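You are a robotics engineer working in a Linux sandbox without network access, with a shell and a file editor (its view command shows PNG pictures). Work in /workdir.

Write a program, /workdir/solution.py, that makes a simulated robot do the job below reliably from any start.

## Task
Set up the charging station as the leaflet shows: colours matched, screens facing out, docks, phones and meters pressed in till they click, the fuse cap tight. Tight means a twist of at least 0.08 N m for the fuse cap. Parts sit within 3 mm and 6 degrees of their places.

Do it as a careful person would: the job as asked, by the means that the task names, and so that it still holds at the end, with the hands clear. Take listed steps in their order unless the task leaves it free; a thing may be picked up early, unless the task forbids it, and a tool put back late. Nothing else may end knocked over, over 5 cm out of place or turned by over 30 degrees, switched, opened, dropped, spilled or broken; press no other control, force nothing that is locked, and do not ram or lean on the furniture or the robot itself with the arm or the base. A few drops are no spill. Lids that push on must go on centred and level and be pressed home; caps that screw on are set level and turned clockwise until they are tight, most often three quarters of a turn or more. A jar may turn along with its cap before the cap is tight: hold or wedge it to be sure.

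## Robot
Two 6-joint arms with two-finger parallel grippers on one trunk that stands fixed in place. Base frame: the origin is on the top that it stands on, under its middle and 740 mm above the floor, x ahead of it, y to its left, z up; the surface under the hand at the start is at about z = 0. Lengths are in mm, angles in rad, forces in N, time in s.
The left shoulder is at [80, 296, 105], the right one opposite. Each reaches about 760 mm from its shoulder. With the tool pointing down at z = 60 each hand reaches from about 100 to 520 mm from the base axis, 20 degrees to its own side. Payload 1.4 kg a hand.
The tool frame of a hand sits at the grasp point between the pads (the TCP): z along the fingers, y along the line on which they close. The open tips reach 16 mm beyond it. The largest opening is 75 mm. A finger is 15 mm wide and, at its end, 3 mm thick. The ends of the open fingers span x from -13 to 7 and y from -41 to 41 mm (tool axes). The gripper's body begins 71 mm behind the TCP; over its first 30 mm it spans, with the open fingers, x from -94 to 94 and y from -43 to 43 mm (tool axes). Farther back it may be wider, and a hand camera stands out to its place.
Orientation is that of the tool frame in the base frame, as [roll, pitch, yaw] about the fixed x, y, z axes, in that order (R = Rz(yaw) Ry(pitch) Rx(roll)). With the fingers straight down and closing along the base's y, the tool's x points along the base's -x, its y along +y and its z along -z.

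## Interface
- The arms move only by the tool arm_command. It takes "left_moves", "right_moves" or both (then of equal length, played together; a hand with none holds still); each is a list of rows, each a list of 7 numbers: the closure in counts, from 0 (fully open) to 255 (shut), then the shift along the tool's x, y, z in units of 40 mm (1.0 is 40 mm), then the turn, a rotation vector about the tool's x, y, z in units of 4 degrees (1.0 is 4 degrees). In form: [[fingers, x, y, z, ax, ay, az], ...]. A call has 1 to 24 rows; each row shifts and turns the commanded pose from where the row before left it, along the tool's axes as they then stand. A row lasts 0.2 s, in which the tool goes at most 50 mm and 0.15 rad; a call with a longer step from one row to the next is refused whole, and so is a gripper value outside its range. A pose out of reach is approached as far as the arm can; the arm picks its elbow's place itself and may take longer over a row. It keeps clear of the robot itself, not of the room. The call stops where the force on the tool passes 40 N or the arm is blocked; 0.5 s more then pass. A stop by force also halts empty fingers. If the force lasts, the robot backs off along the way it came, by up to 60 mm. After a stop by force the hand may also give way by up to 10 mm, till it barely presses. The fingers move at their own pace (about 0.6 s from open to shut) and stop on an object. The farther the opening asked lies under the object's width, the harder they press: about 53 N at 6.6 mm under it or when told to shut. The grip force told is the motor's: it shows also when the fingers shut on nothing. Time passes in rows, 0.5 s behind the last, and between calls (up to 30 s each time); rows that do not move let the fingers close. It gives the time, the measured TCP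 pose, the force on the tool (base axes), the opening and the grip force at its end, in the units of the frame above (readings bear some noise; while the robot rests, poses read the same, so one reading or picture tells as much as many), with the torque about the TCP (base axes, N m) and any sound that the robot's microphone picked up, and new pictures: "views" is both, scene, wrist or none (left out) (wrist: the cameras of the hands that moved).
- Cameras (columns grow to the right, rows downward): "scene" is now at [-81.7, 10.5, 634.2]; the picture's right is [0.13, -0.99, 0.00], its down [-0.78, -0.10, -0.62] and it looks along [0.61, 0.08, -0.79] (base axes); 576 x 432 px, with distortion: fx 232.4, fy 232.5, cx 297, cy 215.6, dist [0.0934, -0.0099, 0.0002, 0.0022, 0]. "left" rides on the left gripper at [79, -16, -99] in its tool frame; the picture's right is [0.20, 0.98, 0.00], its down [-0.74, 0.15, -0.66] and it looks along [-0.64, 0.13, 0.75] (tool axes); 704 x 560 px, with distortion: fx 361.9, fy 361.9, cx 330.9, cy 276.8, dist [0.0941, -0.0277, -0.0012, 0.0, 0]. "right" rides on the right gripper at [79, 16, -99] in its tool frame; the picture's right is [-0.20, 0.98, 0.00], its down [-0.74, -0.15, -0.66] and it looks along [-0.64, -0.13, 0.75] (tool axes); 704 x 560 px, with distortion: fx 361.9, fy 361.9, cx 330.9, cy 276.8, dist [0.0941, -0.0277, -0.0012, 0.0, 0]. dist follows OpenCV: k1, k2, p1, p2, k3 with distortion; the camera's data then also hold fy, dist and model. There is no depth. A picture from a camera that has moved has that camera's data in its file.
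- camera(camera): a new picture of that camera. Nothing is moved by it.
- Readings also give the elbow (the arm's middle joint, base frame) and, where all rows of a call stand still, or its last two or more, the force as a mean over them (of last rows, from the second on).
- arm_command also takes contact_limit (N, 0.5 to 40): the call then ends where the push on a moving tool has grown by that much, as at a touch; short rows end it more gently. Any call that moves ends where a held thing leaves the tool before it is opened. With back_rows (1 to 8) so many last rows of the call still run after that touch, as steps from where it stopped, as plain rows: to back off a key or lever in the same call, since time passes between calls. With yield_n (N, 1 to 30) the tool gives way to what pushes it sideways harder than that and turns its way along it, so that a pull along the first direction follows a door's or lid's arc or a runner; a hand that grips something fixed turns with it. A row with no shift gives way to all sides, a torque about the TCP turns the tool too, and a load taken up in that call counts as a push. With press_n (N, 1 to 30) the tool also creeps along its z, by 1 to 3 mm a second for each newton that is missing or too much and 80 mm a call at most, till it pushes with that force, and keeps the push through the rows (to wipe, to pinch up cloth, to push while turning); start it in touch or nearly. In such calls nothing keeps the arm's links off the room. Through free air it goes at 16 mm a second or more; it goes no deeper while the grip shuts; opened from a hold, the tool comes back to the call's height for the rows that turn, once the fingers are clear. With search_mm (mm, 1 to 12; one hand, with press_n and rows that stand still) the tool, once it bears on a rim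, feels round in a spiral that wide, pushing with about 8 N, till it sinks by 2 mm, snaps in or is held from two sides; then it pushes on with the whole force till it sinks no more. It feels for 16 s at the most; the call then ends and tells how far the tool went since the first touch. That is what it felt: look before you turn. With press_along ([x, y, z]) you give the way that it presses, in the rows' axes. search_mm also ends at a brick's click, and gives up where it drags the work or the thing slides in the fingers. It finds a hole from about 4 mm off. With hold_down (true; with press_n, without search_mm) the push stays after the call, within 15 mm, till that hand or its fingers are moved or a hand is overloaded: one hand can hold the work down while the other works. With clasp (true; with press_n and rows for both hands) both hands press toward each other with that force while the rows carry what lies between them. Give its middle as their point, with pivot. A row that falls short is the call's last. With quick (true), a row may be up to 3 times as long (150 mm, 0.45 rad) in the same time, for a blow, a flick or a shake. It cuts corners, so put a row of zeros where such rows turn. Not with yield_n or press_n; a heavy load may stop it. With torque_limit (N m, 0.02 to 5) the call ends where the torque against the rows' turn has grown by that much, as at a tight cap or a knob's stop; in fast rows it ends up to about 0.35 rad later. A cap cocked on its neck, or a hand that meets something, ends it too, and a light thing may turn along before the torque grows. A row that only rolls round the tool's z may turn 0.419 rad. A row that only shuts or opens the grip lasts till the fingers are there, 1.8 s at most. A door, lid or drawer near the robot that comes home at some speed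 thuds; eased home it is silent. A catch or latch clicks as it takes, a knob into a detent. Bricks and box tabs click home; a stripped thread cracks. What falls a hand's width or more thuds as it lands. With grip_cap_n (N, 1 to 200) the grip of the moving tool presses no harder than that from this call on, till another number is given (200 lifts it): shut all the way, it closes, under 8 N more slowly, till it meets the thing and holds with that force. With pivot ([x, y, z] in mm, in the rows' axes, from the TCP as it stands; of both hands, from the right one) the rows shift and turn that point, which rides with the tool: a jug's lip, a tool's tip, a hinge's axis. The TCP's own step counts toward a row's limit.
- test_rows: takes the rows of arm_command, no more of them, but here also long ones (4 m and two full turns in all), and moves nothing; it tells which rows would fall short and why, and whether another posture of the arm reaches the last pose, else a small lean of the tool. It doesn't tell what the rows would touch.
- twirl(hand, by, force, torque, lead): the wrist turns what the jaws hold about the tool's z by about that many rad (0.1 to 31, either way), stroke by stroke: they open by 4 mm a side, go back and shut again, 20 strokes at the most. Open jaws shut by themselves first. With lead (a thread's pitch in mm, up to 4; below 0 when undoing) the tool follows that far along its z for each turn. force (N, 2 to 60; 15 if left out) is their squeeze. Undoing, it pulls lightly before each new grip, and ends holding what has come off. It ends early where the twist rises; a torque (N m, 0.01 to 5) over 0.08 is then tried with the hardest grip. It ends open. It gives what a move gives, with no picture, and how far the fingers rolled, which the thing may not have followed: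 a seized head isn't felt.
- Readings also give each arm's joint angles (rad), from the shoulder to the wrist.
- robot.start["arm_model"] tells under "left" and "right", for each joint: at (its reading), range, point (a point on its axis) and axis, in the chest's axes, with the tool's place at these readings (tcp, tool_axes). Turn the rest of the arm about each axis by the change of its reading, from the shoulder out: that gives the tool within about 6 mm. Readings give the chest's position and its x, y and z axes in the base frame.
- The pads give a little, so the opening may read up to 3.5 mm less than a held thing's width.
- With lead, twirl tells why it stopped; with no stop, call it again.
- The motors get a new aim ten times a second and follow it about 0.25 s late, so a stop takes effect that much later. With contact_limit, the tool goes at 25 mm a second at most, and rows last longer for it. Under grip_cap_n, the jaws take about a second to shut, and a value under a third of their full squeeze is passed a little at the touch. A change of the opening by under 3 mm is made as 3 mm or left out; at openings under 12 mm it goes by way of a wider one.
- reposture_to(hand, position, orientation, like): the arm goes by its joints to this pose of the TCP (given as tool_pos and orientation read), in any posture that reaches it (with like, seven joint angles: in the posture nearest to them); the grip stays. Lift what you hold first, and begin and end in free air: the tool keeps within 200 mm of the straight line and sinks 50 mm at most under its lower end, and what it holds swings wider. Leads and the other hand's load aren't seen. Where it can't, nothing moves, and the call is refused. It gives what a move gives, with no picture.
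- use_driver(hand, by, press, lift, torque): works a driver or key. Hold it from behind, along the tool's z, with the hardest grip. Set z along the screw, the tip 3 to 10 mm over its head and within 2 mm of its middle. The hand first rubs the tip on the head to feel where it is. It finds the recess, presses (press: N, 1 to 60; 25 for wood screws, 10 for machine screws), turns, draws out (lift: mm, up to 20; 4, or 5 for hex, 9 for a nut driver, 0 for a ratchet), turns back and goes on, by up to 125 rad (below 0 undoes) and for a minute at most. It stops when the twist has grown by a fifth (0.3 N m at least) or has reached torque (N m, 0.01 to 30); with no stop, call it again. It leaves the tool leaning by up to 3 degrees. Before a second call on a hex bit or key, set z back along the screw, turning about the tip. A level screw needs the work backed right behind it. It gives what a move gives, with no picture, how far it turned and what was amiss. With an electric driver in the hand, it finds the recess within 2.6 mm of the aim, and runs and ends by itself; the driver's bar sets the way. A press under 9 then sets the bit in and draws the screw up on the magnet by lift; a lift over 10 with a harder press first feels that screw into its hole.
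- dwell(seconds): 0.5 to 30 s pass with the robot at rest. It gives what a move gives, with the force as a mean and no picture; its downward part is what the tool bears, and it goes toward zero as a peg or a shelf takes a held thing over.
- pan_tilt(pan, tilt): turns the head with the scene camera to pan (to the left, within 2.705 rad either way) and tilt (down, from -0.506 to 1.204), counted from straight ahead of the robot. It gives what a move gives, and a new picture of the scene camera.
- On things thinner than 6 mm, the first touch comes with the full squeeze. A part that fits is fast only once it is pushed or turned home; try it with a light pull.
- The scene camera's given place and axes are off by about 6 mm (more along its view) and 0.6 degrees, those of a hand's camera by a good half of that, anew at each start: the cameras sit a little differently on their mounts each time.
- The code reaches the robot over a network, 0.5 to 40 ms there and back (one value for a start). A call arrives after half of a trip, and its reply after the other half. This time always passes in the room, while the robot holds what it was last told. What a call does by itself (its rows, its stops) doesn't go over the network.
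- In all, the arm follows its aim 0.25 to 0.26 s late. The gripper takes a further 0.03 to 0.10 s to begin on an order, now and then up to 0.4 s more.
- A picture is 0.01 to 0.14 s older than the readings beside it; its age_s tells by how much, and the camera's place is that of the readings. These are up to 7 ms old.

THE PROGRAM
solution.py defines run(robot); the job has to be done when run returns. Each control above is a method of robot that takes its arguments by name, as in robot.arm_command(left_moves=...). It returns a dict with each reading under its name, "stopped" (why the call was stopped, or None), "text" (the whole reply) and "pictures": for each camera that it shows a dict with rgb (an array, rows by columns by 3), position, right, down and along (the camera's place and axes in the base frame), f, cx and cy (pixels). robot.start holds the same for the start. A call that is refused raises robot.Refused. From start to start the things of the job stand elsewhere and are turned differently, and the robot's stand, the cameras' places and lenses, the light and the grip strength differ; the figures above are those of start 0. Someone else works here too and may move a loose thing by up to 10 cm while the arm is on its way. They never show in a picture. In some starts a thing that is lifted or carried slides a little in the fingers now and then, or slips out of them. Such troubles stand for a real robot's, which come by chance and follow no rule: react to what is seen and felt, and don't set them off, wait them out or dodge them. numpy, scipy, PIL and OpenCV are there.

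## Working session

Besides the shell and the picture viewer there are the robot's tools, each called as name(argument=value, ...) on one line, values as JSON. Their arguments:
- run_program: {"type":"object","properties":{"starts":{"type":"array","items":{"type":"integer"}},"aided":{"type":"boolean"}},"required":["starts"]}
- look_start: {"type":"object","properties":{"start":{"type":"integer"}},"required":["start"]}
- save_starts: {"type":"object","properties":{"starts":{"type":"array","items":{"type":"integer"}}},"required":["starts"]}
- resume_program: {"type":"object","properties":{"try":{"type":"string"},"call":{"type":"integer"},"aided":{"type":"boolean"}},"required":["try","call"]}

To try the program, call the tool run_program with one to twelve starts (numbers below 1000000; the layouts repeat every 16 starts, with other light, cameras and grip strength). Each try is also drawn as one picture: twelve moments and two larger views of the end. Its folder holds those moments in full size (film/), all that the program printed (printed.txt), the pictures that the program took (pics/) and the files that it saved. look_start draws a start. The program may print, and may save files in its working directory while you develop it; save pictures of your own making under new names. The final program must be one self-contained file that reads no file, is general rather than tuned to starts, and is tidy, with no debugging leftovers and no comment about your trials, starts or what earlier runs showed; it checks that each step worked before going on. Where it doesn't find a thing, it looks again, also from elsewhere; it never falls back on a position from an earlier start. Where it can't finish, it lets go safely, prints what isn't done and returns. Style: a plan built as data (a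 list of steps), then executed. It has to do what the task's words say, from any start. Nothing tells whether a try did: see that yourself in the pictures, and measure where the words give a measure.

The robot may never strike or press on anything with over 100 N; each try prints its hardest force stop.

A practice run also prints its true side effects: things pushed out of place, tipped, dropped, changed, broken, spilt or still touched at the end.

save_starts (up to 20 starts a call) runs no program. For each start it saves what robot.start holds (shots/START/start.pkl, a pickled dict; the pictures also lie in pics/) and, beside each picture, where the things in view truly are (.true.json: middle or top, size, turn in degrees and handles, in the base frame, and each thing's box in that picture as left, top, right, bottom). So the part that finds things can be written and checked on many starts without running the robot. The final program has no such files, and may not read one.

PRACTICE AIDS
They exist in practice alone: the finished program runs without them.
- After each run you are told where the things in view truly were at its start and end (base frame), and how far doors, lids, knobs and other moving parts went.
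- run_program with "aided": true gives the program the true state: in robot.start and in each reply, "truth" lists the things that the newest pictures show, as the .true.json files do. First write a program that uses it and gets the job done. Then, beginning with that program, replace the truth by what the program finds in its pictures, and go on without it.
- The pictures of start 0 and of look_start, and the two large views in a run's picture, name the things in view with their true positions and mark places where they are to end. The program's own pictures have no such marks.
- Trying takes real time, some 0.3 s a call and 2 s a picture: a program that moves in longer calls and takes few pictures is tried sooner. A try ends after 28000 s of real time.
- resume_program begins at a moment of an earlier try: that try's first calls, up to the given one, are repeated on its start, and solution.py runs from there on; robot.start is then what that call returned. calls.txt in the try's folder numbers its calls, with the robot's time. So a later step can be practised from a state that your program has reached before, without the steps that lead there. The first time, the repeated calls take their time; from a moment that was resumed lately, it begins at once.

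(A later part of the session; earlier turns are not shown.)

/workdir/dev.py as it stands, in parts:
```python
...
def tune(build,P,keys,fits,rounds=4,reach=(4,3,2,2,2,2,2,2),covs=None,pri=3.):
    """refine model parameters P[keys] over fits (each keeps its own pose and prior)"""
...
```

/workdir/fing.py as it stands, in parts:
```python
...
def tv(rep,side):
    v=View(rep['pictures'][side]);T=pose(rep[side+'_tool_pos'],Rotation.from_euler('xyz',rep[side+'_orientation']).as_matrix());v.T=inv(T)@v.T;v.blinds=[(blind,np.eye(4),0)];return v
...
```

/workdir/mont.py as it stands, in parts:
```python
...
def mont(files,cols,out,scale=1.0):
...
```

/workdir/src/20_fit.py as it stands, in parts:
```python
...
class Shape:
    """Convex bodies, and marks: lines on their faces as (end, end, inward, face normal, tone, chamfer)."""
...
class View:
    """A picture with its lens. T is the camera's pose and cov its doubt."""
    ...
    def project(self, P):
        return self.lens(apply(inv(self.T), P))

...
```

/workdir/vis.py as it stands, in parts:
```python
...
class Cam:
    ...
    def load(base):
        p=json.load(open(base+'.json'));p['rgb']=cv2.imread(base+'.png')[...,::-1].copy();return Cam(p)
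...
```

```bash
cd /workdir && cat dev.py fing.py kin.py xlib.py solution.py ba1.py ba2.py cal1.py vis.py mont.py
```

```text
import pickle,glob,time,sys,os
for _f in sorted(glob.glob('/workdir/src/*.py')): exec(compile(open(_f).read(),_f,'exec'))
np.set_printoptions(precision=2,suppress=True,linewidth=200)
def show(view,fits=(),crop=None,scale=1,flip=True,pts=(),pad=30,size=None):
    im=(255*np.clip(view.image/1.25,0,1)**.7).astype(np.uint8)[...,::-1]
    if crop is True:
        uv=np.concatenate([f.edges.uv for f in fits if f.count>=6]+[p for p in pts]);lo=np.maximum(uv.min(0)-pad,0).astype(int);hi=np.minimum(uv.max(0)+pad,view.size).astype(int);crop=(*lo,*hi)
    x0,y0,x1,y1=crop or (0,0,*view.size)
    if size:scale=min(size[0]/(x1-x0),size[1]/(y1-y0))
    im=cv2.resize(np.ascontiguousarray(im[y0:y1,x0:x1]),None,fx=scale,fy=scale,interpolation=cv2.INTER_CUBIC)
    def dots(uv,col):
        for u in np.rint((uv-(x0,y0)+.5)*scale-.5).astype(int):
            if 0<=u[0]<im.shape[1] and 0<=u[1]<im.shape[0]:im[u[1]:u[1]+1+(scale>2.5),u[0]:u[0]+1+(scale>2.5)]=col
    for f in fits:
        if f.count>=6:dots(f.edges.uv[f.found],(0,255,0));dots(f.edges.uv[~f.found],(255,0,255))
    for p in pts:dots(p,(0,255,255))
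    return np.ascontiguousarray(im[::-1,::-1]) if flip else im
from mont import mont
from scipy.spatial import cKDTree
def tune(build,P,keys,fits,rounds=4,reach=(4,3,2,2,2,2,2,2),covs=None,pri=3.):
    """refine model parameters P[keys] over fits (each keeps its own pose and prior)"""
    for it in range(rounds):
        sh=build(P);alt=[build({**P,k:P[k]+.05}) for k in keys]
        H=np.eye(len(keys))/pri**2;g=np.zeros(len(keys));rs=[]
        for f in fits:
            f.shape=sh;f.refine(reach[it],reach[it]/3);e=Edges(f.view,sh,f.T,f.others,2.5)
            if e.count<10:continue
            off,tr=e.nearest(reach[it]);w=tr*e.weight**2/(1+(off/(reach[it]/3))**2)**2/.09;D=[]
            for s2 in alt:
                e2=Edges(f.view,s2,f.T,f.others,2.5);dd,ii=cKDTree(np.c_[e2.uv,30*e2.normal]).query(np.c_[e.uv,30*e.normal])
                D.append(np.where(dd<2.5,((e2.uv[ii]-e.uv)*e.normal).sum(1),0)/.05)
            D=np.clip(np.array(D).T,-8,8);C=np.linalg.inv(e.J.T@(w[:,None]*e.J)+f.prior);B=D.T@(w[:,None]*e.J)
            H+=D.T@(w[:,None]*D)-B@C@B.T;g+=D.T@(w*off)-B@C@(e.J.T@(w*off)-f.prior@gap(f.guess,f.T));rs.append(off[tr>.3])
        d=np.linalg.solve(H,g)
        for k,x in zip(keys,d):P[k]=float(P[k]+x)
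    sd=np.sqrt(np.diag(np.linalg.inv(H)))
    print('med|res| %.3f'%np.median(abs(np.concatenate(rs))),'support %.2f'%np.mean([f.support for f in fits]),' '.join(f'{k}={P[k]:.2f}({s:.2f})' for k,s in zip(keys,sd)))
    return P
from dev import *
P=dict(zt=14.,xn0=2.,xf0=-3.,w0=2.,z1=0.,xn1=2.5,xf1=-13.,w1=5.5,xn2=2.5,w2=23.,xf2=-60.,yi=2.)
def fingers(P,g=75):
    s=[]
    for sg in(-1,1):
        A=[(P['xn0'],0,P['zt']),(P['xn0'],P['w0'],P['zt']),(P['xf0'],0,P['zt']),(P['xf0'],P['w0'],P['zt'])]
        B=[(P['xn1'],0,P['z1']),(P['xn1'],P['w1'],P['z1']),(P['xf1'],0,P['z1']),(P['xf1'],P['w1'],P['z1'])]
        C=[(P['xn2'],P['yi'],-48),(P['xn2'],P['w2'],-48),(P['xf2'],P['yi'],-48),(P['xf2'],P['w2'],-48)]
        for Q in(A+B,B+C):s.append(Solid([(x,sg*(y+g/2),z) for x,y,z in Q],'dark'))
    return Shape(s)
blind=Shape([box((-94,8),90,(-105,-44))])
def tv(rep,side):
    v=View(rep['pictures'][side]);T=pose(rep[side+'_tool_pos'],Rotation.from_euler('xyz',rep[side+'_orientation']).as_matrix());v.T=inv(T)@v.T;v.blinds=[(blind,np.eye(4),0)];return v
if __name__=='__main__':
    V=[tv(pickle.load(open(f'shots/{i}/start.pkl','rb')),s) for i in range(16) for s in('left','right')]
    def cov(v):
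        A=carry_over(inv(v.T));return A@spread((2,2,4),.35)@A.T
    for r in range(2):
        sh=fingers(P);F=[Fit(v,sh,np.eye(4),cov(v)) for v in V]
        tune(fingers,P,list(P),F,5,(6,5,3,2,2),pri=2)
    print(np.array([f.support for f in F]))
    D=np.array([gap(f.view.T,inv(f.T)@f.view.T) for f in F]);D[:,3:]*=57.3
    print(D[::2].mean(0),D[1::2].mean(0),D.std(0));print(D[[0,1,10,11,4,5]]);print(np.sqrt(np.diag(F[0].cov)))
    mont([show(f.view,[f],(60,180,640,460),1.2) for f in F[:4]],2,'v/a.png')
import numpy as np
from scipy.spatial.transform import Rotation as Rot
def rot(axis,a):
    return Rot.from_rotvec(np.multiply.outer(a,np.asarray(axis,float))).as_matrix()
def pose(R=None,p=(0,0,0)):
    T=np.eye(4);T[:3,3]=p
    if R is not None:T[:3,:3]=R
    return T
IDX=[0,1,3,4,5,6]
class Kin:
    def __init__(s,start,side):
        m=start['arm_model'][side]
        s.at=np.array(m['at'])[IDX]; s.rng=np.array(m['range'])[IDX]
        C=np.array(start['chest axes']).T; c=np.array(start['chest position'])
        s.pt=np.array(m['point'])[IDX]@C.T+c; ax=np.array(m['axis'])[IDX]@C.T
        s.ax=ax/np.linalg.norm(ax,axis=1)[:,None]
        s.T0=pose(Rot.from_matrix(C@np.array(m['tool_axes']).T).as_matrix(),C@np.array(m['tcp'])+c)
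        a5,a6=s.ax[4:];W=s.pt[5]+a6*((s.pt[4]-s.pt[5])@a6)
        s.w=s.T0[:3,:3].T@(W-s.T0[:3,3]);s.az=np.arctan2(-s.ax[1,0],s.ax[1,1])
        out=np.array([np.cos(s.az),np.sin(s.az),0])
        flat=lambda v:v@out-1j*v[2]
        s.sh,s.l1,s.l2,s.l3=flat(s.pt[1]-s.pt[0]),flat(s.pt[2]-s.pt[1]),flat(s.pt[3]-s.pt[2]),flat(W-s.pt[3])
        s.a5=flat(a5);s.a6=s.T0[:3,:3].T@a6;s.s5=np.sign(np.cross(s.ax[1],a6)@a5)
    def links(s,q):
        q=np.atleast_2d(q);T=np.tile(np.eye(4),(len(q),1,1));out=[]
        for i in range(6):
            S=np.tile(np.eye(4),(len(q),1,1));S[:,:3,:3]=rot(s.ax[i],q[:,i]-s.at[i]);S[:,:3,3]=s.pt[i]-S[:,:3,:3]@s.pt[i]
            T=T@S;out.append(T)
        return out
    def fk(s,q):
        T=s.links(q)[5]@s.T0
        return T if np.ndim(q)>1 else T[0]
    def jac(s,q):
        L=s.links(q);p=(L[5]@s.T0)[0,:3,3]
        A=np.array([L[i][0,:3,:3]@s.ax[i] for i in range(6)]);P=np.array([L[i][0,:3,:3]@s.pt[i]+L[i][0,:3,3] for i in range(6)])
        return np.r_[np.cross(A,p-P).T,A.T]
    def ik(s,T):
        one=T.ndim==2;T=T.reshape(-1,4,4);R=T[:,:3,:3]
        W=T[:,:3,3]+R@s.w-s.pt[0];az=np.arctan2(W[:,1],W[:,0]);z=np.zeros(len(T))
        out=np.stack([np.cos(az),np.sin(az),z],1);n=np.stack([-np.sin(az),np.cos(az),z],1)
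        flat=lambda v:(v*out).sum(1)-1j*v[:,2]
        a6=R@s.a6;a5=s.s5*np.cross(n,a6);a5/=np.linalg.norm(a5,axis=1)[:,None]+1e-12
        tot=np.angle(flat(a5)/s.a5);D=flat(W)-s.l3*np.exp(1j*tot)-s.sh
        c=(abs(D)**2-abs(s.l1)**2-abs(s.l2)**2)/(2*abs(s.l1*s.l2))
        d3=np.arccos(np.clip(c,-1,1))-np.angle(s.l2/s.l1);d2=np.angle(D/(s.l1+s.l2*np.exp(1j*d3)))
        d1=np.angle(np.exp(1j*(az-s.az)))
        M=(rot([0,0,1],d1)@rot(s.ax[1],tot)).transpose(0,2,1)@R@s.T0[:3,:3].T
        b=M@s.ax[5];d5=np.arctan2(b@np.cross(s.ax[4],s.ax[5]),b@s.ax[5])
        b=rot(s.ax[4],-d5)@M@s.ax[4];d6=np.arctan2(b@np.cross(s.ax[5],s.ax[4]),b@s.ax[4])
        q=s.at+np.stack([d1*s.ax[0,2],d2,d3,tot-d2-d3,d5,d6],1)
        mid=s.rng.mean(1);q=mid+(q-mid+np.pi)%(2*np.pi)-np.pi
        m=np.minimum(q-s.rng[:,0],s.rng[:,1]-q).min(1);m=np.where(abs(c)<1,m,np.minimum(m,1-abs(c)))
        return (q[0],m[0]) if one else (q,m)
def ori(yaw,tilt,az=None):
    az=yaw if az is None else az
    yaw,tilt,az=np.radians([yaw,tilt,az])
    return rot([-np.sin(az),np.cos(az),0],-tilt)@rot([0,0,1],yaw)@np.diag([-1.,1,-1])
import sys;sys.path.insert(0,'/workdir')
import pickle,time,os
from kin import *
np.set_printoptions(precision=1,suppress=True,linewidth=200)
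LOG=[]
class Arm:
    def __init__(s,robot,side):
        s.r=robot;s.side=side;s.K=Kin(robot.start,side);s.take(robot.start);s.C=s.T.copy();s.g=0
    def take(s,rep):
        s.rep=rep;s.T=pose(Rot.from_euler('xyz',rep[s.side+'_orientation']).as_matrix(),rep[s.side+'_tool_pos']);s.q=np.array(rep[s.side+'_joint angles'])[IDX]
    def go(s,p=None,R=None,g=None,step=35,astep=.13,hold=0,tag='',say=True,T=None,**kw):
        if T is None:T=pose(s.C[:3,:3] if R is None else R,s.C[:3,3] if p is None else p)
        if g is not None:s.g=g
        q,m=s.K.ik(T)
        if m<.01:print(tag,'UNREACHABLE',T[:3,3],m);return None
        w=Rot.from_matrix(s.C[:3,:3].T@T[:3,:3]).as_rotvec();dp=T[:3,3]-s.C[:3,3]
        n=int(max(1,np.ceil(np.linalg.norm(dp)/step),np.ceil(np.linalg.norm(w)/astep)))
        rows=[];Rc=s.C[:3,:3]
        for i in range(n):
            rows.append([s.g,*(Rc.T@dp/n/40),*(w/n/np.radians(4))]);Rc=Rc@Rot.from_rotvec(w/n).as_matrix()
        rows+=[[s.g,0,0,0,0,0,0]]*hold
        rows=[[float(x) for x in r] for r in rows];t=time.time();lost=False
        while rows:
            k=dict(kw)
            if len(rows)>24:k.pop('views',None)
            rep=s.r.arm_command(**{s.side+'_moves':rows[:24]},**k);rows=rows[24:]
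            s.take(rep)
            lost|=bool(rep['stopped']) or 'out of reach' in rep['text'] or 'press_n' in kw
            if rep['stopped']:break
        s.C=s.T.copy() if lost else T.copy()
        extra=[l for l in rep['text'].split('\n') if not l.startswith(('left_','right_','clock','chest','head')) and 'joints allow' not in l and not l.startswith('truth')]
        if say:print(tag,s.side[0],'t%.1f'%rep['clock'],'rt%.1f'%(time.time()-t),'cmd',T[:3,3],'err',s.T[:3,3]-T[:3,3],np.degrees(Rot.from_matrix(s.T[:3,:3]@T[:3,:3].T).as_rotvec()),'F',rep[s.side+'_contact_force'],'gap',rep[s.side+'_finger_gap'],rep['stopped'] or '',*extra)
        LOG.append(dict(tag=tag,side=s.side,T=T,rep=rep,lost=lost))
        return rep
def dump():pickle.dump(LOG,open('log.pkl','wb'))
import sys;sys.path.insert(0,'/workdir')
from xlib import *
OFF={'right':np.array([-44.4,-4.3,-8,-5,-30.2,-139.4])/1000,'left':np.array([41.7,2.3,-20,-70.8,9.4,1.7])/1000}
def tg(a,p,R,**k):
    q,m=a.K.ik(pose(R,p));return a.go(T=a.K.fk(q-OFF[a.side]),say=k.pop('say',False),**k)
def run(robot):
    r=Arm(robot,'right');l=Arm(robot,'left')
    LOG.append(dict(tag='start',side='both',rep=robot.start))
    for a in(l,r): a.go(a.C[:3,3]+[-10,0,75],ori(0,25),say=False)
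    V=dict(views='wrist',hold=1)
    # phones
    tg(l,[340,395,170],ori(-26,25),tag='ph',**V);tg(l,[345,393,135],ori(-26,20),tag='ph',**V)
    tg(l,[300,400,110],ori(-10,30),tag='ph',**V);tg(l,[300,300,150],ori(20,20),tag='ph',**V);tg(l,[330,270,90],ori(50,20),tag='ph',**V)
    for p,y,t in [((280,263,70),0,10),((285,263,45),-30,20),((280,263,50),-80,10),((280,268,45),60,15),((300,149,45),0,25),((305,149,60),-50,10),((200,181,50),-30,10),((200,181,50),-110,10)]:
        tg(l,p,ori(y,t),tag='dock',**V)
    tg(l,[220,250,150],ori(0,20));tg(l,[250,380,260],ori(0,45))
    # rests
    tg(r,[340,-293,140],ori(0,20),tag='rest',**V);tg(r,[335,-291,100],ori(-3,20),tag='rest',**V);tg(r,[320,-290,130],ori(-30,20),tag='rest',**V);tg(r,[370,-240,130],ori(-30,15),tag='rest',**V)
    tg(r,[445,-205,110],ori(0,15),tag='cap',**V);tg(r,[448,-212,55],ori(0,20),tag='cap',**V)
    tg(r,[420,-190,120],ori(0,15))
    tg(r,[260,-130,120],ori(0,10),tag='tray',**V);tg(r,[251,-152,65],ori(-4,15),tag='tray',**V);tg(r,[245,-160,65],ori(50,15),tag='tray',**V)
    tg(r,[250,-104,105],ori(-4,25),tag='tray',**V);tg(r,[235,-80,100],ori(40,20),tag='tray',**V);tg(r,[250,-30,110],ori(70,15),tag='tray',**V);tg(r,[200,-60,90],ori(0,30),tag='tray',**V)
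    tg(r,[300,-80,150],ori(0,30))
    tg(r,[405,-50,90],ori(0,30),g=255,tag='pre',**V)
    tg(r,[410,-50,58],ori(0,30),tag='pre',**V)
    T0=r.C.copy()
    for k in range(14):
        rep=r.go(r.C[:3,3]+[0,0,-4],hold=2,tag='down',**({'views':'wrist'} if k%4==3 else {}))
        if rep['stopped'] or rep['right_contact_force'][2]>24:break
    q0=r.K.ik(r.C)[0]
    if not rep['stopped']:
        for j in range(6):
            for s in(1,-1):r.go(T=r.K.fk(q0+s*np.eye(6)[j]*[.03,.03,.03,.06,.06,.08][j]),hold=2,tag='wig',say=False)
    r.go(T=T0,tag='up',**V)
    r.go(hold=10,press_n=15,press_along=[float(x) for x in T0[:3,:3].T@[0,0,-1]],tag='press',views='wrist')
    r.go(hold=2,tag='after')
    r.go(r.C[:3,3]+[0,0,40],tag='up')
    rep=robot.reposture_to(hand='right',position=[400,-60,130],orientation=[float(x) for x in Rot.from_matrix(ori(0,30)).as_euler('xyz')]);r.take(rep);print(rep['clock'],r.T[:3,3])
    dump()
from dev import *
COL=['red','yellow','green','blue']
P=dict(lw=27,lh=7,px=31.5,pw=20.3,ph=14.3,sx=51,sw=25.3,sh=2.3,ux=-25.7,uw=6.2,uh=2.4,c=1.,oy=0,x0=-43,x1=83,y0=-197,y1=161,hx=31,hy=-179,fr=9.5,fh=4,nr=6,nh=12,lz=0.)
def station(P):
    m=[]
    for k in range(4):
        y=117-78*k
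        m+=frame_marks((0,y,0),(P['lh'],0,0),(0,P['lw'],0),COL[k]);y+=P['oy']
        for a in'psu':m+=frame_marks((P[a+'x'],y,-P['lz']),(P[a+'h'],0,0),(0,P[a+'w'],0),'dark',P['c'])
    at=(P['hx'],P['hy'])
    return Shape([drum(P['fr'],(0,P['fh']),'dark',at),drum(P['nr'],(P['fh'],P['nh']),'dark',at)],m)
def hand(side,gapw):
    s=[]
    for sg in(-1,1):
        s.append(Solid([(x,sg*(y+gapw/2),z) for x,y,z in[(3,0,16),(-5,0,16),(3,3,16),(-5,3,16),(3,25,-48),(3,26,-72),(3,0,-72),(-52,0,-34),(-85,0,-72),(-85,26,-72),(-60,25,-50)]]))
    s.append(box((-94,4),50,(-105,-60)))
    return Shape(s)
def getviews():
    out=[]
    for st,S in((0,(413,58)),(5,(413,35)),(2,(372,95))):
        L=pickle.load(open(f'runs/004_start{st}/log.pkl','rb'))
        for i,e in enumerate(L):
            if e['tag']=='st':
                side=e['side'];v=View(e['rep']['pictures'][side]);T=pose(e['rep'][side+'_tool_pos'],Rotation.from_euler('xyz',e['rep'][side+'_orientation']).as_matrix())
                v.blinds=[(hand(side,75),T,4)];v.tool=T;v.st=st;v.side=side;v.i=i;v.S=pose((*S,32));v.rep=e['rep'];out.append(v)
    return out
if __name__=='__main__':
    V=getviews();sh=station(P);lab=Shape([],[m for m in sh.marks if m[4]!='dark']);res=[];last={}
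    for v in V:
        t=time.time();best=None
        G=[v.S]+([v.T@last[v.st,v.side]@inv(v.T)@v.S] if (v.st,v.side) in last else [])
        for g in G:
          for sc in(1,.4):
            A=carry_over(inv(v.T)@g);cov=(A@spread(6,4)@A.T+spread(4,.3))*sc**2
            f=Fit(v,lab,g,cov);f=Fit(v,lab,f.T,cov*.5);f=Fit(v,sh,f.T,cov*.1)
            if best is None or f.support*f.count**.3>best.support*best.count**.3:best=f
        f=best
        if f.support>.7:last[v.st,v.side]=inv(v.T)@f.T@inv(v.S)@v.T
        print(v.st,v.side[0],v.i,f.count,'%.2f'%f.support,'%.2fs'%(time.time()-t),end=' | ');res.append(f)
    pickle.dump([(f.T,f.support) for f in res],open('ba1.pkl','wb'))
    mont([show(f.view,[f],(0,0,704,300)) for f in [res[k] for k in(1,2,4,8,14,20)]],2,'v/a.png')
from ba1 import *
def station(P):
    m=[]
    for k in range(4):
        y=117-78*k
        m+=frame_marks((0,y,0),(P['lh'],0,0),(0,P['lw'],0),COL[k]);y+=P['oy']
        for a in'psu':m+=frame_marks((P[a+'x'],y,-P['lz']),(P[a+'h'],0,0),(0,P[a+'w'],0),'dark',P[a+'c'])
    at=(P['hx'],P['hy'])
    return Shape([drum(P['fr'],(0,P['fh']),'dark',at),drum(P['nr'],(P['fh'],P['nh']),'dark',at)],m)
P.update(pc=1.,sc=1.,uc=1.,hy=-180,hx=30.5,nh=11)
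V=getviews();R=pickle.load(open('ba1.pkl','rb'));sh=station(P)
F=[Fit(v,sh,T,spread(10,5),search=False) for v,(T,s) in zip(V,R) if s>.7];F=[f for f in F if f.count>350]
keys='lw lh px pw ph pc sx sw sh sc ux uw uh uc oy lz hx hy fr fh nr nh'.split()
tune(station,P,keys,F,6)
for st in(0,5,2):tune(station,dict(P),keys[:16],[f for f in F if f.view.st==st],2,(2,2))
pickle.dump([(f.view.st,f.view.side,f.view.i,f.T,f.cov,f.view.read,f.view.tool,f.view.rep[f.view.side+'_joint angles']) for f in F if f.support>.8],open('ba2.pkl','wb'))
mont([show(f.view,[f],(100,30,450,230),2) for f in [F[k] for k in(1,2,4,8)]],2,'v/a.png')
from dev import *
from kin import Kin,IDX
from scipy.optimize import least_squares
D=pickle.load(open('ba2.pkl','rb'))
def build(st):
    L=pickle.load(open(f'runs/004_start{st}/log.pkl','rb'));out=[]
    for side in('right','left'):
        K=Kin(L[0]['rep'],side);d=[x for x in D if x[0]==st and x[1]==side]
        M=d[0][6]@np.eye(4);M0=inv(d[0][6])@d[0][5];M=M0@step(np.mean([gap(M0,inv(x[6])@x[5]) for x in d],0))
        for x in d:
            q=K.ik(x[5]@inv(M))[0];lag=K.ik(L[x[2]]['T'])[0]-q
            Ls=K.links(q);P=np.array([Ls[i][0,:3,:3]@K.pt[i]+Ls[i][0,:3,3] for i in range(6)]);A=np.array([Ls[i][0,:3,:3]@K.ax[i] for i in range(6)]);T=K.fk(q)
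            com=[(1,(P[1]+P[2])/2,1.3),(2,(P[2]+P[3])/2,1.),(3,P[4],.45),(4,apply(T,K.w),.4),(5,apply(T,[-44,0,-90]),.7)]
            tau=np.array([sum(np.cross(c-P[j],[0,0,-9.81e-3*m])@A[j] for k,c,m in com if k>=j) for j in range(6)])
            out.append(dict(side=side,K=K,M=M,q=q,lag=lag,tau=tau,Z=inv(x[5])@x[3],cov=x[4],S=x[3]))
    return out
def solve(O,use,verbose=False):
    names=[('off',6,.05),('mp',3,3.),('mr',3,.006),('comp',6,.02),('back',6,.005),('gain',6,.01),('bp',3,3.),('br',3,.01),('len',3,.005),('gsign',6,.01)]
    names=[n for n in names if n[0] in use];sig=np.concatenate([[s]*n for _,n,s in names]);N=len(sig)
    def un(x):
        d={};i=0
        for n,k,_ in names:d[n]=x[i:i+k];i+=k
        return d
    S0=np.mean([o['S'][:3,3] for o in O],0)
    def res(x,raw=False):
        S=flat_pose(*(S0+x[:3]),x[3]*.01);R=[]
        for o in O:
            p=un(sig*x[4+N*(o['side']=='left'):][:N]);z=np.zeros(6)
            q=o['q']+p.get('off',z)+p.get('comp',z)*o['tau']-p.get('back',z)*np.tanh(o['lag']/.004)+p.get('gain',z)*(o['q']-o['K'].at)+p.get('gsign',z)*np.tanh(o['tau']/.1)
            C=o['K'].fk(q)@o['M']@step(np.r_[p.get('mp',z[:3]),p.get('mr',z[:3])])
            if 'bp' in p:b=pose(o['K'].pt[0]);C=b@step(np.r_[p['bp'],p['br']])@inv(b)@C
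            R.append(gap(C,S@inv(o['Z'])))
        R=np.array(R)
        if raw:return R
        return np.r_[(R/[.5,.5,.5,.002,.002,.002]).ravel(),x[4:]]
    s=least_squares(res,np.zeros(4+2*N),max_nfev=6);R=res(s.x,True)
    print(use,'rms mm',R[:,:3].std(0),'mrad',1000*R[:,3:].std(0),'S',S0+s.x[:3],'%.2f'%np.degrees(s.x[3]*.01))
    if verbose:
        for k in(0,1):print('  ',{n:(v*(1 if n in('mp','bp') else 1000)).round(1).tolist() for n,v in un(sig*s.x[4+N*k:][:N]).items()})
if __name__=='__main__':
  for st in(0,5):
    O=build(st)
    solve(O,['off','mp','mr'])
    solve(O,['off','mp','mr','comp'],True)
    solve(O,['off','mp','mr','comp','back'],True)
    solve(O,['off','mp','mr','comp','back','gain','gsign'],True)
import numpy as np,cv2,json,pickle
from scipy.spatial.transform import Rotation as Rot
class Cam:
    def __init__(s,p):
        s.rgb=p.get('rgb');s.K=np.array([[p['f'],0,p['cx']],[0,p.get('fy',p['f']),p['cy']],[0,0,1]]);s.d=np.array(p.get('dist',np.zeros(5)),float)
        s.R=Rot.from_matrix(np.array([p['right'],p['down'],p['along']]).T).as_matrix();s.t=np.array(p['position'],float)
    @staticmethod
    def load(base):
        p=json.load(open(base+'.json'));p['rgb']=cv2.imread(base+'.png')[...,::-1].copy();return Cam(p)
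    def projc(s,Q):
        x=Q[...,0]/Q[...,2];y=Q[...,1]/Q[...,2];r2=x*x+y*y;k1,k2,p1,p2,k3=s.d
        g=1+r2*(k1+r2*(k2+r2*k3))
        return np.stack([s.K[0,0]*(x*g+2*p1*x*y+p2*(r2+2*x*x))+s.K[0,2],s.K[1,1]*(y*g+p1*(r2+2*y*y)+2*p2*x*y)+s.K[1,2]],-1)
    def proj(s,P): return s.projc((np.asarray(P,float)-s.t)@s.R)
    def rayc(s,uv):
        u=cv2.undistortPointsIter(np.asarray(uv,float).reshape(-1,1,2),s.K,s.d,None,None,(3,30,1e-9))[:,0]
        return np.c_[u,np.ones(len(u))]
    def plane(s,uv,z):
        r=s.rayc(uv)@s.R.T;return s.t+r*((z-s.t[2])/r[:,2])[:,None]
    def ortho(s,x0,x1,y0,y1,z,res=1.,T=None):
        xs=np.arange(x1,x0,-res);ys=np.arange(y1,y0,-res)
        P=np.stack([*np.meshgrid(xs,ys,indexing='ij'),np.full((len(xs),len(ys)),float(z))],-1)
        if T is not None:P=P@T[:3,:3].T+T[:3,3]
        Q=(P-s.t)@s.R;uv=s.projc(Q).astype(np.float32);uv[(Q[...,2]<1)|(np.hypot(Q[...,0],Q[...,1])>1.7*Q[...,2])]=-9
        return cv2.remap(s.rgb,uv[...,0],uv[...,1],cv2.INTER_CUBIC)
def save(n,im):cv2.imwrite(f'/workdir/v/{n}.png',np.ascontiguousarray(im[...,::-1]))
import sys,cv2,numpy as np
def mont(files,cols,out,scale=1.0):
    ims=[cv2.imread(f) if isinstance(f,str) else f for f in files]
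    ims=[cv2.resize(i,None,fx=scale,fy=scale,interpolation=cv2.INTER_AREA if scale<1 else cv2.INTER_CUBIC) for i in ims]
    h=max(i.shape[0] for i in ims);w=max(i.shape[1] for i in ims)
    rows=(len(ims)+cols-1)//cols
    M=np.zeros((rows*h,cols*w,3),np.uint8)
    for k,i in enumerate(ims):
        M[k//cols*h:k//cols*h+i.shape[0],k%cols*w:k%cols*w+i.shape[1]]=i
    cv2.imwrite(out,M)
if __name__=='__main__':
    mont(sys.argv[4:],int(sys.argv[2]),sys.argv[1],float(sys.argv[3]))
```

View /workdir/start0/pics/000_scene.png

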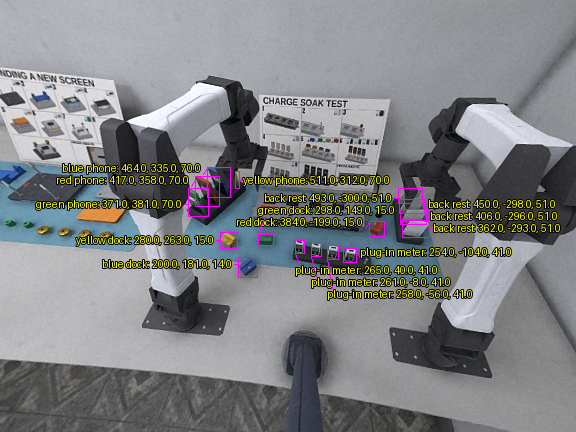

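```bash
cd /workdir && cat > t.py <<'E'
from dev import *
L=pickle.load(open('runs/005_start0/log.pkl','rb'))
for i,e in enumerate(L):
    if e['rep'].get('pictures'): print(i,e['tag'],end='; ')
def im(i):
    e=L[i];return np.ascontiguousarray(e['rep']['pictures'][e['side']]['rgb'][::-1,::-1,::-1])
mont([im(i) for i in (3,4,5,7)],2,'v/a.png')
mont([im(i)[200:560,100:600] for i in (8,9,10,11,12,13,14,15)],4,'v/b.png')
E
python t.py
```

```text
0 start; 3 ph; 4 ph; 5 ph; 6 ph; 7 ph; 8 dock; 9 dock; 10 dock; 11 dock; 12 dock; 13 dock; 14 dock; 15 dock; 18 rest; 19 rest; 20 rest; 21 rest; 22 cap; 23 cap; 25 tray; 26 tray; 27 tray; 28 tray; 29 tray; 30 tray; 31 tray; 33 pre; 34 pre; 38 down; 42 down; 46 down; 61 up; 62 press; 
```

View /workdir/v/a.png

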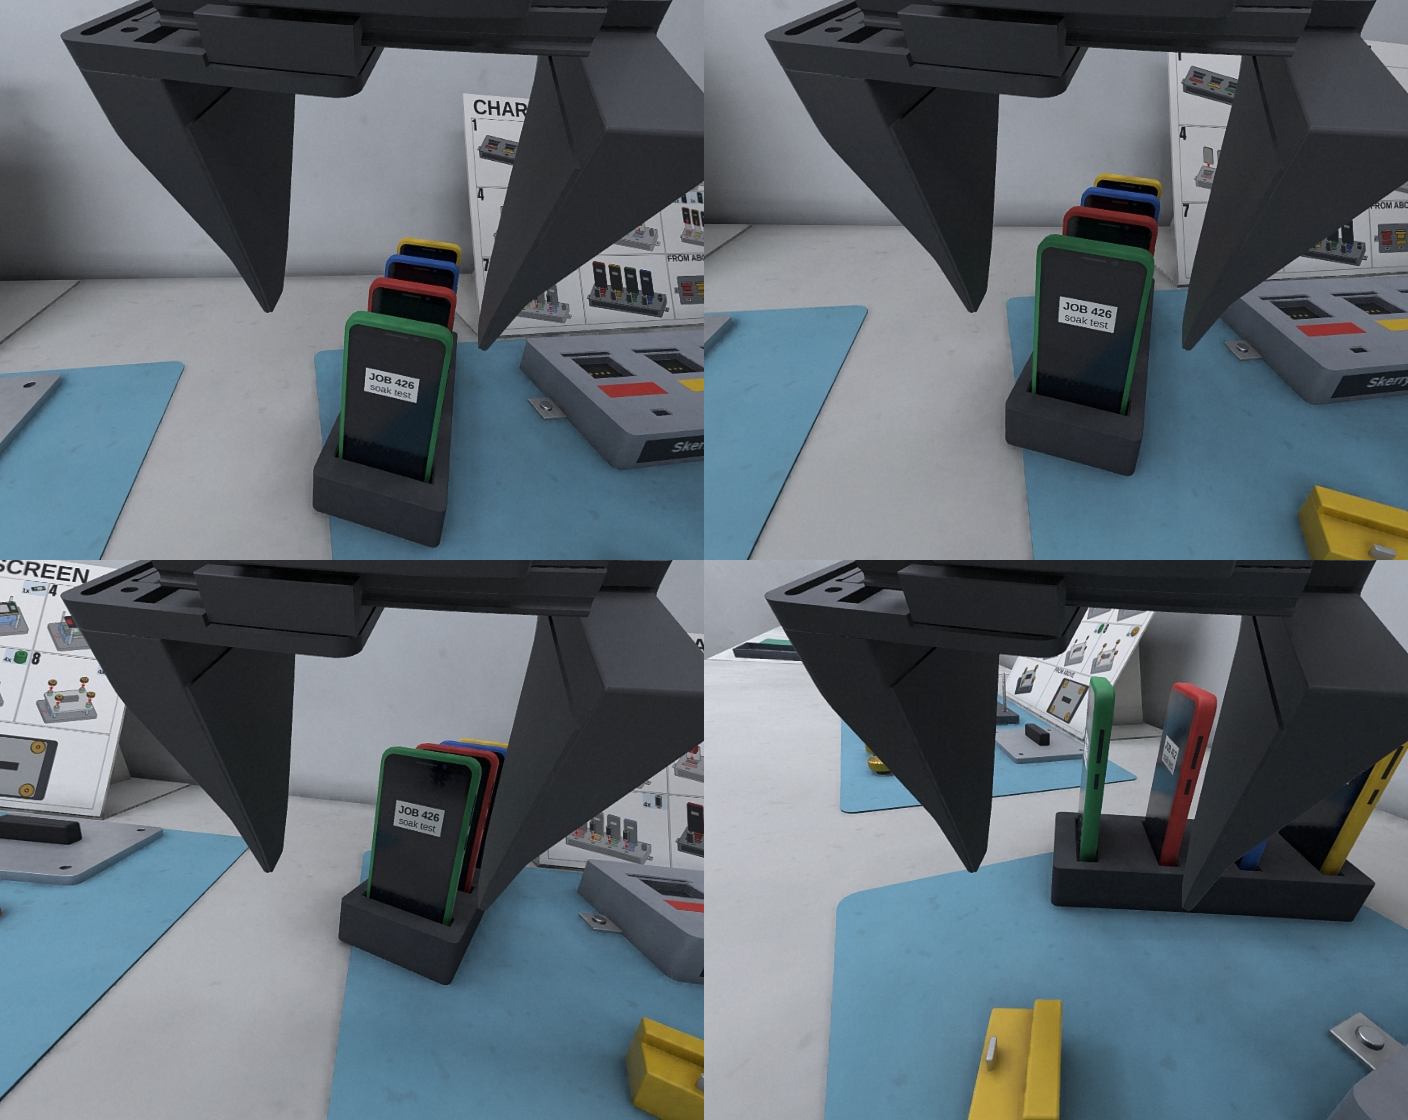

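View /workdir/v/b.png

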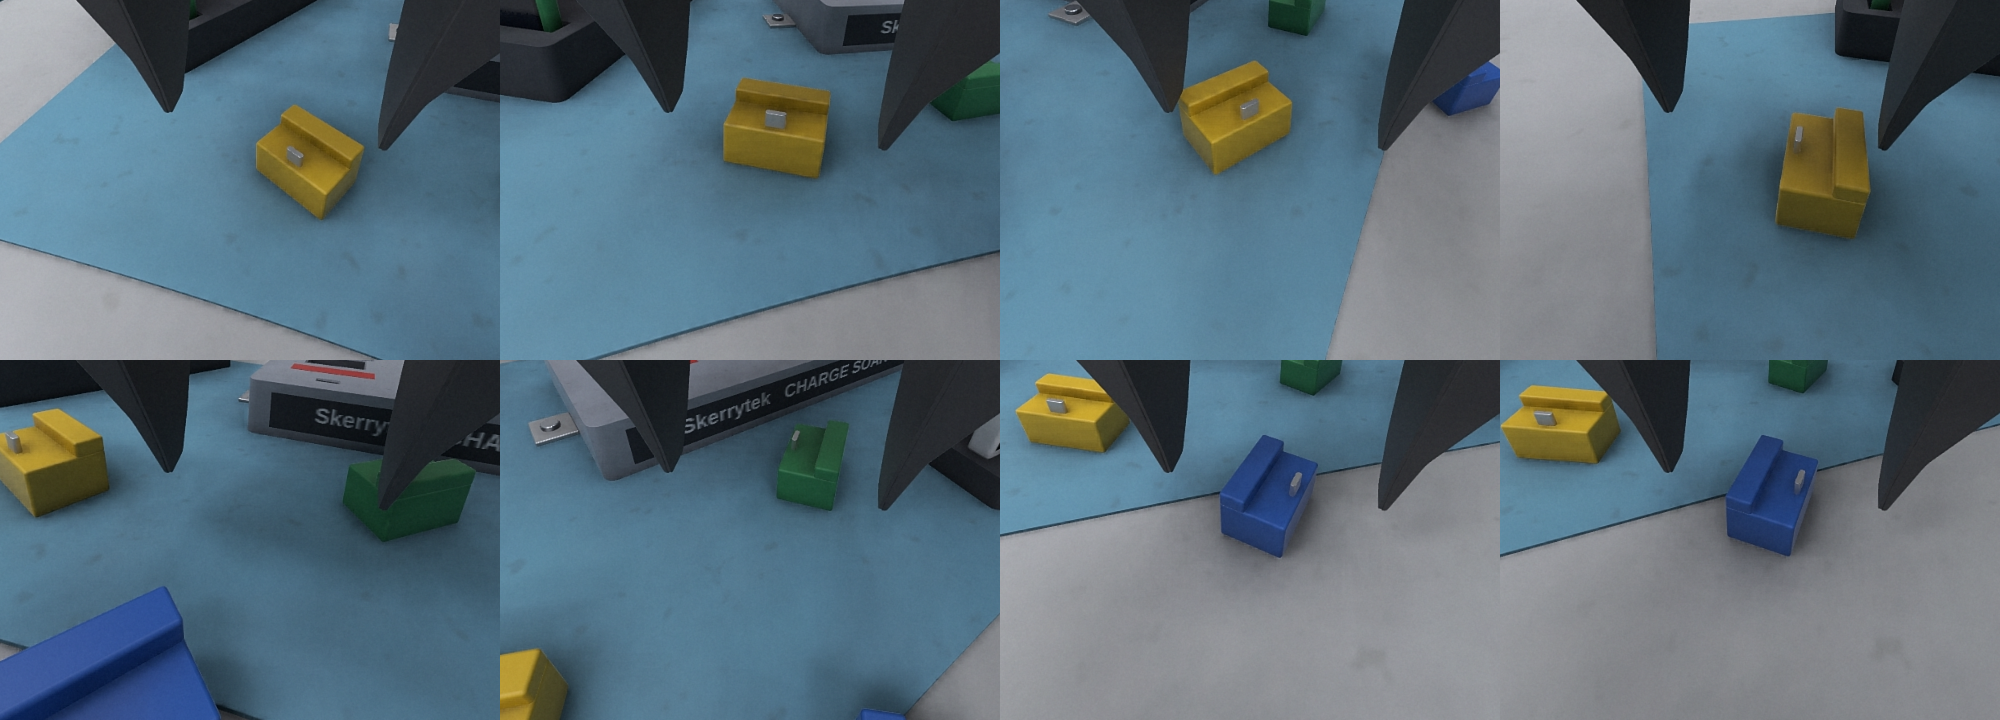

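```bash
cd /workdir && cat > t.py <<'E'
from dev import *
L=pickle.load(open('runs/004_start0/log.pkl','rb'))
out=[]
for i,e in enumerate(L):
    if e['tag']=='fing':
        print(i,e['side'],e['rep'][e['side']+'_finger_gap'])
        if e['side']=='right' and len(out)<4:
            im=e['rep']['pictures'][e['side']]['rgb'][::-1,::-1,::-1];im=(255*(im/255.)**.5).astype(np.uint8)
            out.append(np.ascontiguousarray(im[30:390]))
mont(out,2,'v/a.png',1.4)
E
python t.py
```

```text
70 left 75.0
71 left 56.0
72 left 37.0
73 left 19.0
74 left 0.0
75 right 75.0
76 right 56.0
77 right 37.0
78 right 19.0
79 right 0.0
```

View /workdir/v/a.png

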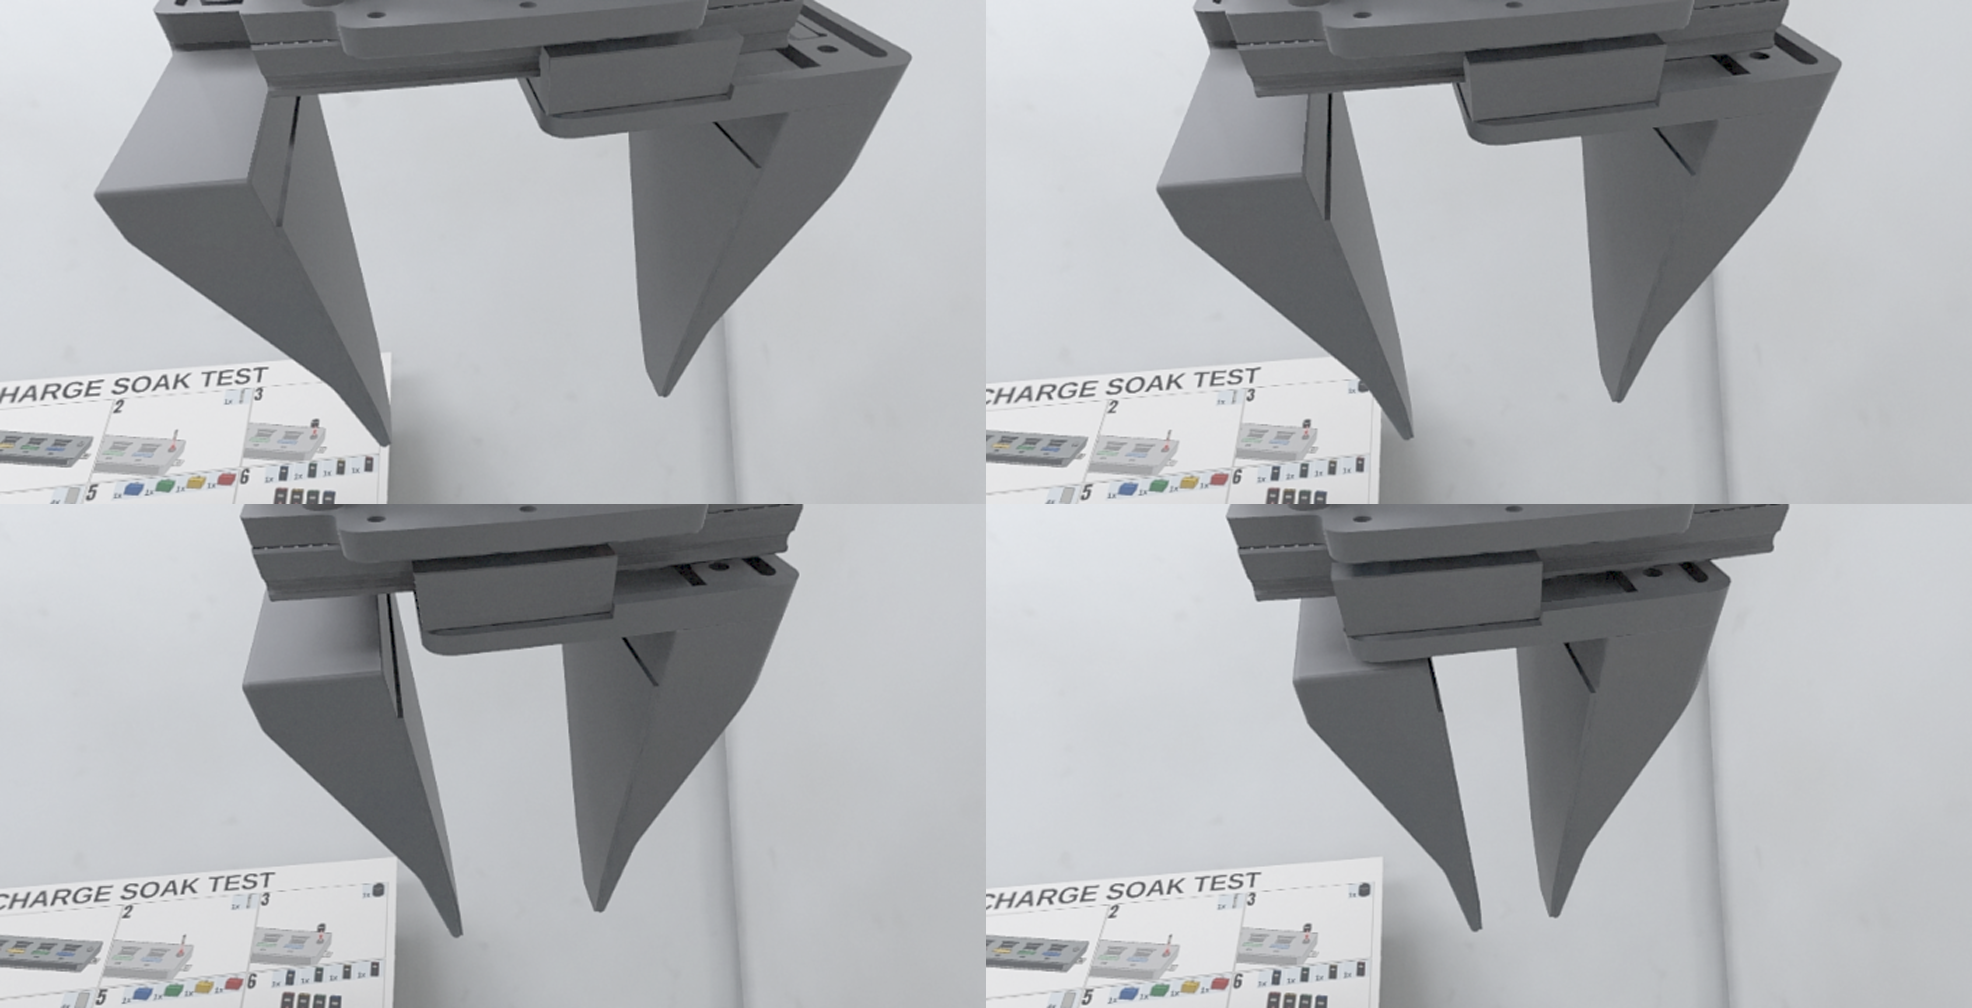

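```bash
cd /workdir && cat > t.py <<'E'
from fing import *
from scipy.optimize import least_squares
L=pickle.load(open('runs/004_start0/log.pkl','rb'))
V=[tv(L[i]['rep'],'right') for i in (75,76,77,78)];G=[75,56,37,19]
pts={'LA':[(96,196),(171,188),(243,183),(308,177)],'LB':[(128,241),(198,235),(263,226),(322,218)],'LC':[(333,388),(376,383),(421,376),(460,368)],'Ltip':[(386,445),(423,439),(458,432),(492,426)],
'LE':[(247,180),(316,174),(379,167),None],'Lslit':[(279,226),(341,219),(399,212),(453,207)],
'Rtip':[(664,396),(631,401),(599,407),(567,412)],'Rfar':[(646,366),(615,371),(585,378),(554,383)],'RC':[(710,328),(672,332),(636,338),(600,343)],'RB':[(843,182),(798,184),(753,189),(708,195)],'Rcorner':[(911,55),(855,63),(798,69),(744,75)],'Rslit':[(760,167),(708,174),(657,181),(608,188)]}
for k,p in pts.items():
    sg=1 if k[0]=='L' else -1
    def res(x):
        return np.concatenate([v.project(np.array([x[0],sg*(x[1]+g/2),x[2]]))-(np.array([703,559])-(np.array(u)/1.4+(0,30))) for v,g,u in zip(V,G,p) if u])
    s=least_squares(res,[0,0,0]);print(k,s.x,abs(s.fun).max().round(1))
print(V[0].T)
E
python t.py
```

```text
LA [  2.28  23.62 -58.45] 0.4
LB [  2.04  23.8  -50.73] 2.1
LC [  3.99   5.23 -10.17] 1.2
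Ltip [ 3.62 -1.08 16.29] 0.7
LE [  2.23   3.9  -58.99] 0.9
Lslit [  1.87   2.48 -50.68] 0.7
Rtip [ 3.52  3.17 15.99] 0.4
Rfar [-7.65  2.35 16.33] 1.0
RC [ 1.96 10.06 -8.91] 0.7
RB [ -1.29  28.66 -44.15] 2.5
Rcorner [  1.94  25.57 -67.26] 0.9
Rslit [  3.77   5.32 -52.26] 0.7
[[  -0.2    -0.74   -0.64   78.94]
 [   0.98   -0.15   -0.13   15.95]
 [  -0.     -0.66    0.75 -100.31]
 [   0.      0.      0.      1.  ]]
```

```bash
cd /workdir && python - <<'E'
import re
s=open('fing.py').read()
s=s.replace("P=dict(zt=14.,xn0=2.,xf0=-3.,w0=2.,z1=0.,xn1=2.5,xf1=-13.,w1=5.5,xn2=2.5,w2=23.,xf2=-60.,yi=2.)","P=dict(zt=16.,xn0=3.6,xf0=-7.7,w0=2.,z1=-9.5,xn1=3,xf1=-30.,w1=7.6,xn2=2.5,w2=25.,xf2=-64.,yi=0.)")
s=s.replace("blind=Shape([box((-94,8),90,(-105,-44))])","blind=Shape([box((-94,8),90,(-105,-42))])")
s=s.replace("tune(fingers,P,list(P),F,5,(6,5,3,2,2),pri=2)","tune(fingers,P,'zt xn0 xf0 w0 z1 xf1 w1 w2 xf2'.split(),F,5,(6,5,3,2,2),pri=2)")
s=s.replace("v=View(rep['pictures'][side]);","v=View(rep['pictures'][side],np.ones(3));")
open('fing.py','w').write(s)
E
python fing.py
```

```text
med|res| 0.131 support 0.82 zt=16.93(0.10) xn0=3.05(0.09) xf0=-8.68(0.12) w0=2.70(0.03) z1=-9.20(0.10) xf1=-29.19(0.10) w1=7.34(0.07) w2=24.03(0.08) xf2=-53.36(1.37)
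med|res| 0.144 support 0.82 zt=16.63(0.10) xn0=3.19(0.09) xf0=-8.54(0.12) w0=2.72(0.03) z1=-9.11(0.11) xf1=-28.75(0.10) w1=7.38(0.07) w2=24.10(0.08) xf2=-51.79(1.29)
[0.67 0.88 0.71 0.91 0.55 0.92 0.88 0.91 0.67 0.74 0.81 0.92 0.64 0.85 0.77 0.97 0.66 0.95 0.64 0.91 0.97 0.83 0.54 0.93 0.77 0.96 0.75 0.92 0.99 0.97 0.59 0.93]
[-0.25  0.62  3.51 -0.11  0.12  0.05] [ 0.93  0.7   5.86 -0.13 -0.05 -0.03] [1.86 2.03 3.62 0.21 0.23 0.25]
[[-1.02 -0.93  5.1  -0.59  0.56  0.36]
 [ 1.96  0.85 -0.7   0.07  0.18  0.19]
 [-3.18 -2.01  5.65 -0.27  0.07  0.23]
 [ 2.87  2.46 12.07 -0.07 -0.12 -0.14]
 [ 1.57  4.49  0.19 -0.21  0.17  0.07]
 [ 1.78  4.17  4.34 -0.16 -0.27 -0.22]]
[0.1  0.09 0.22 0.   0.   0.  ]
```

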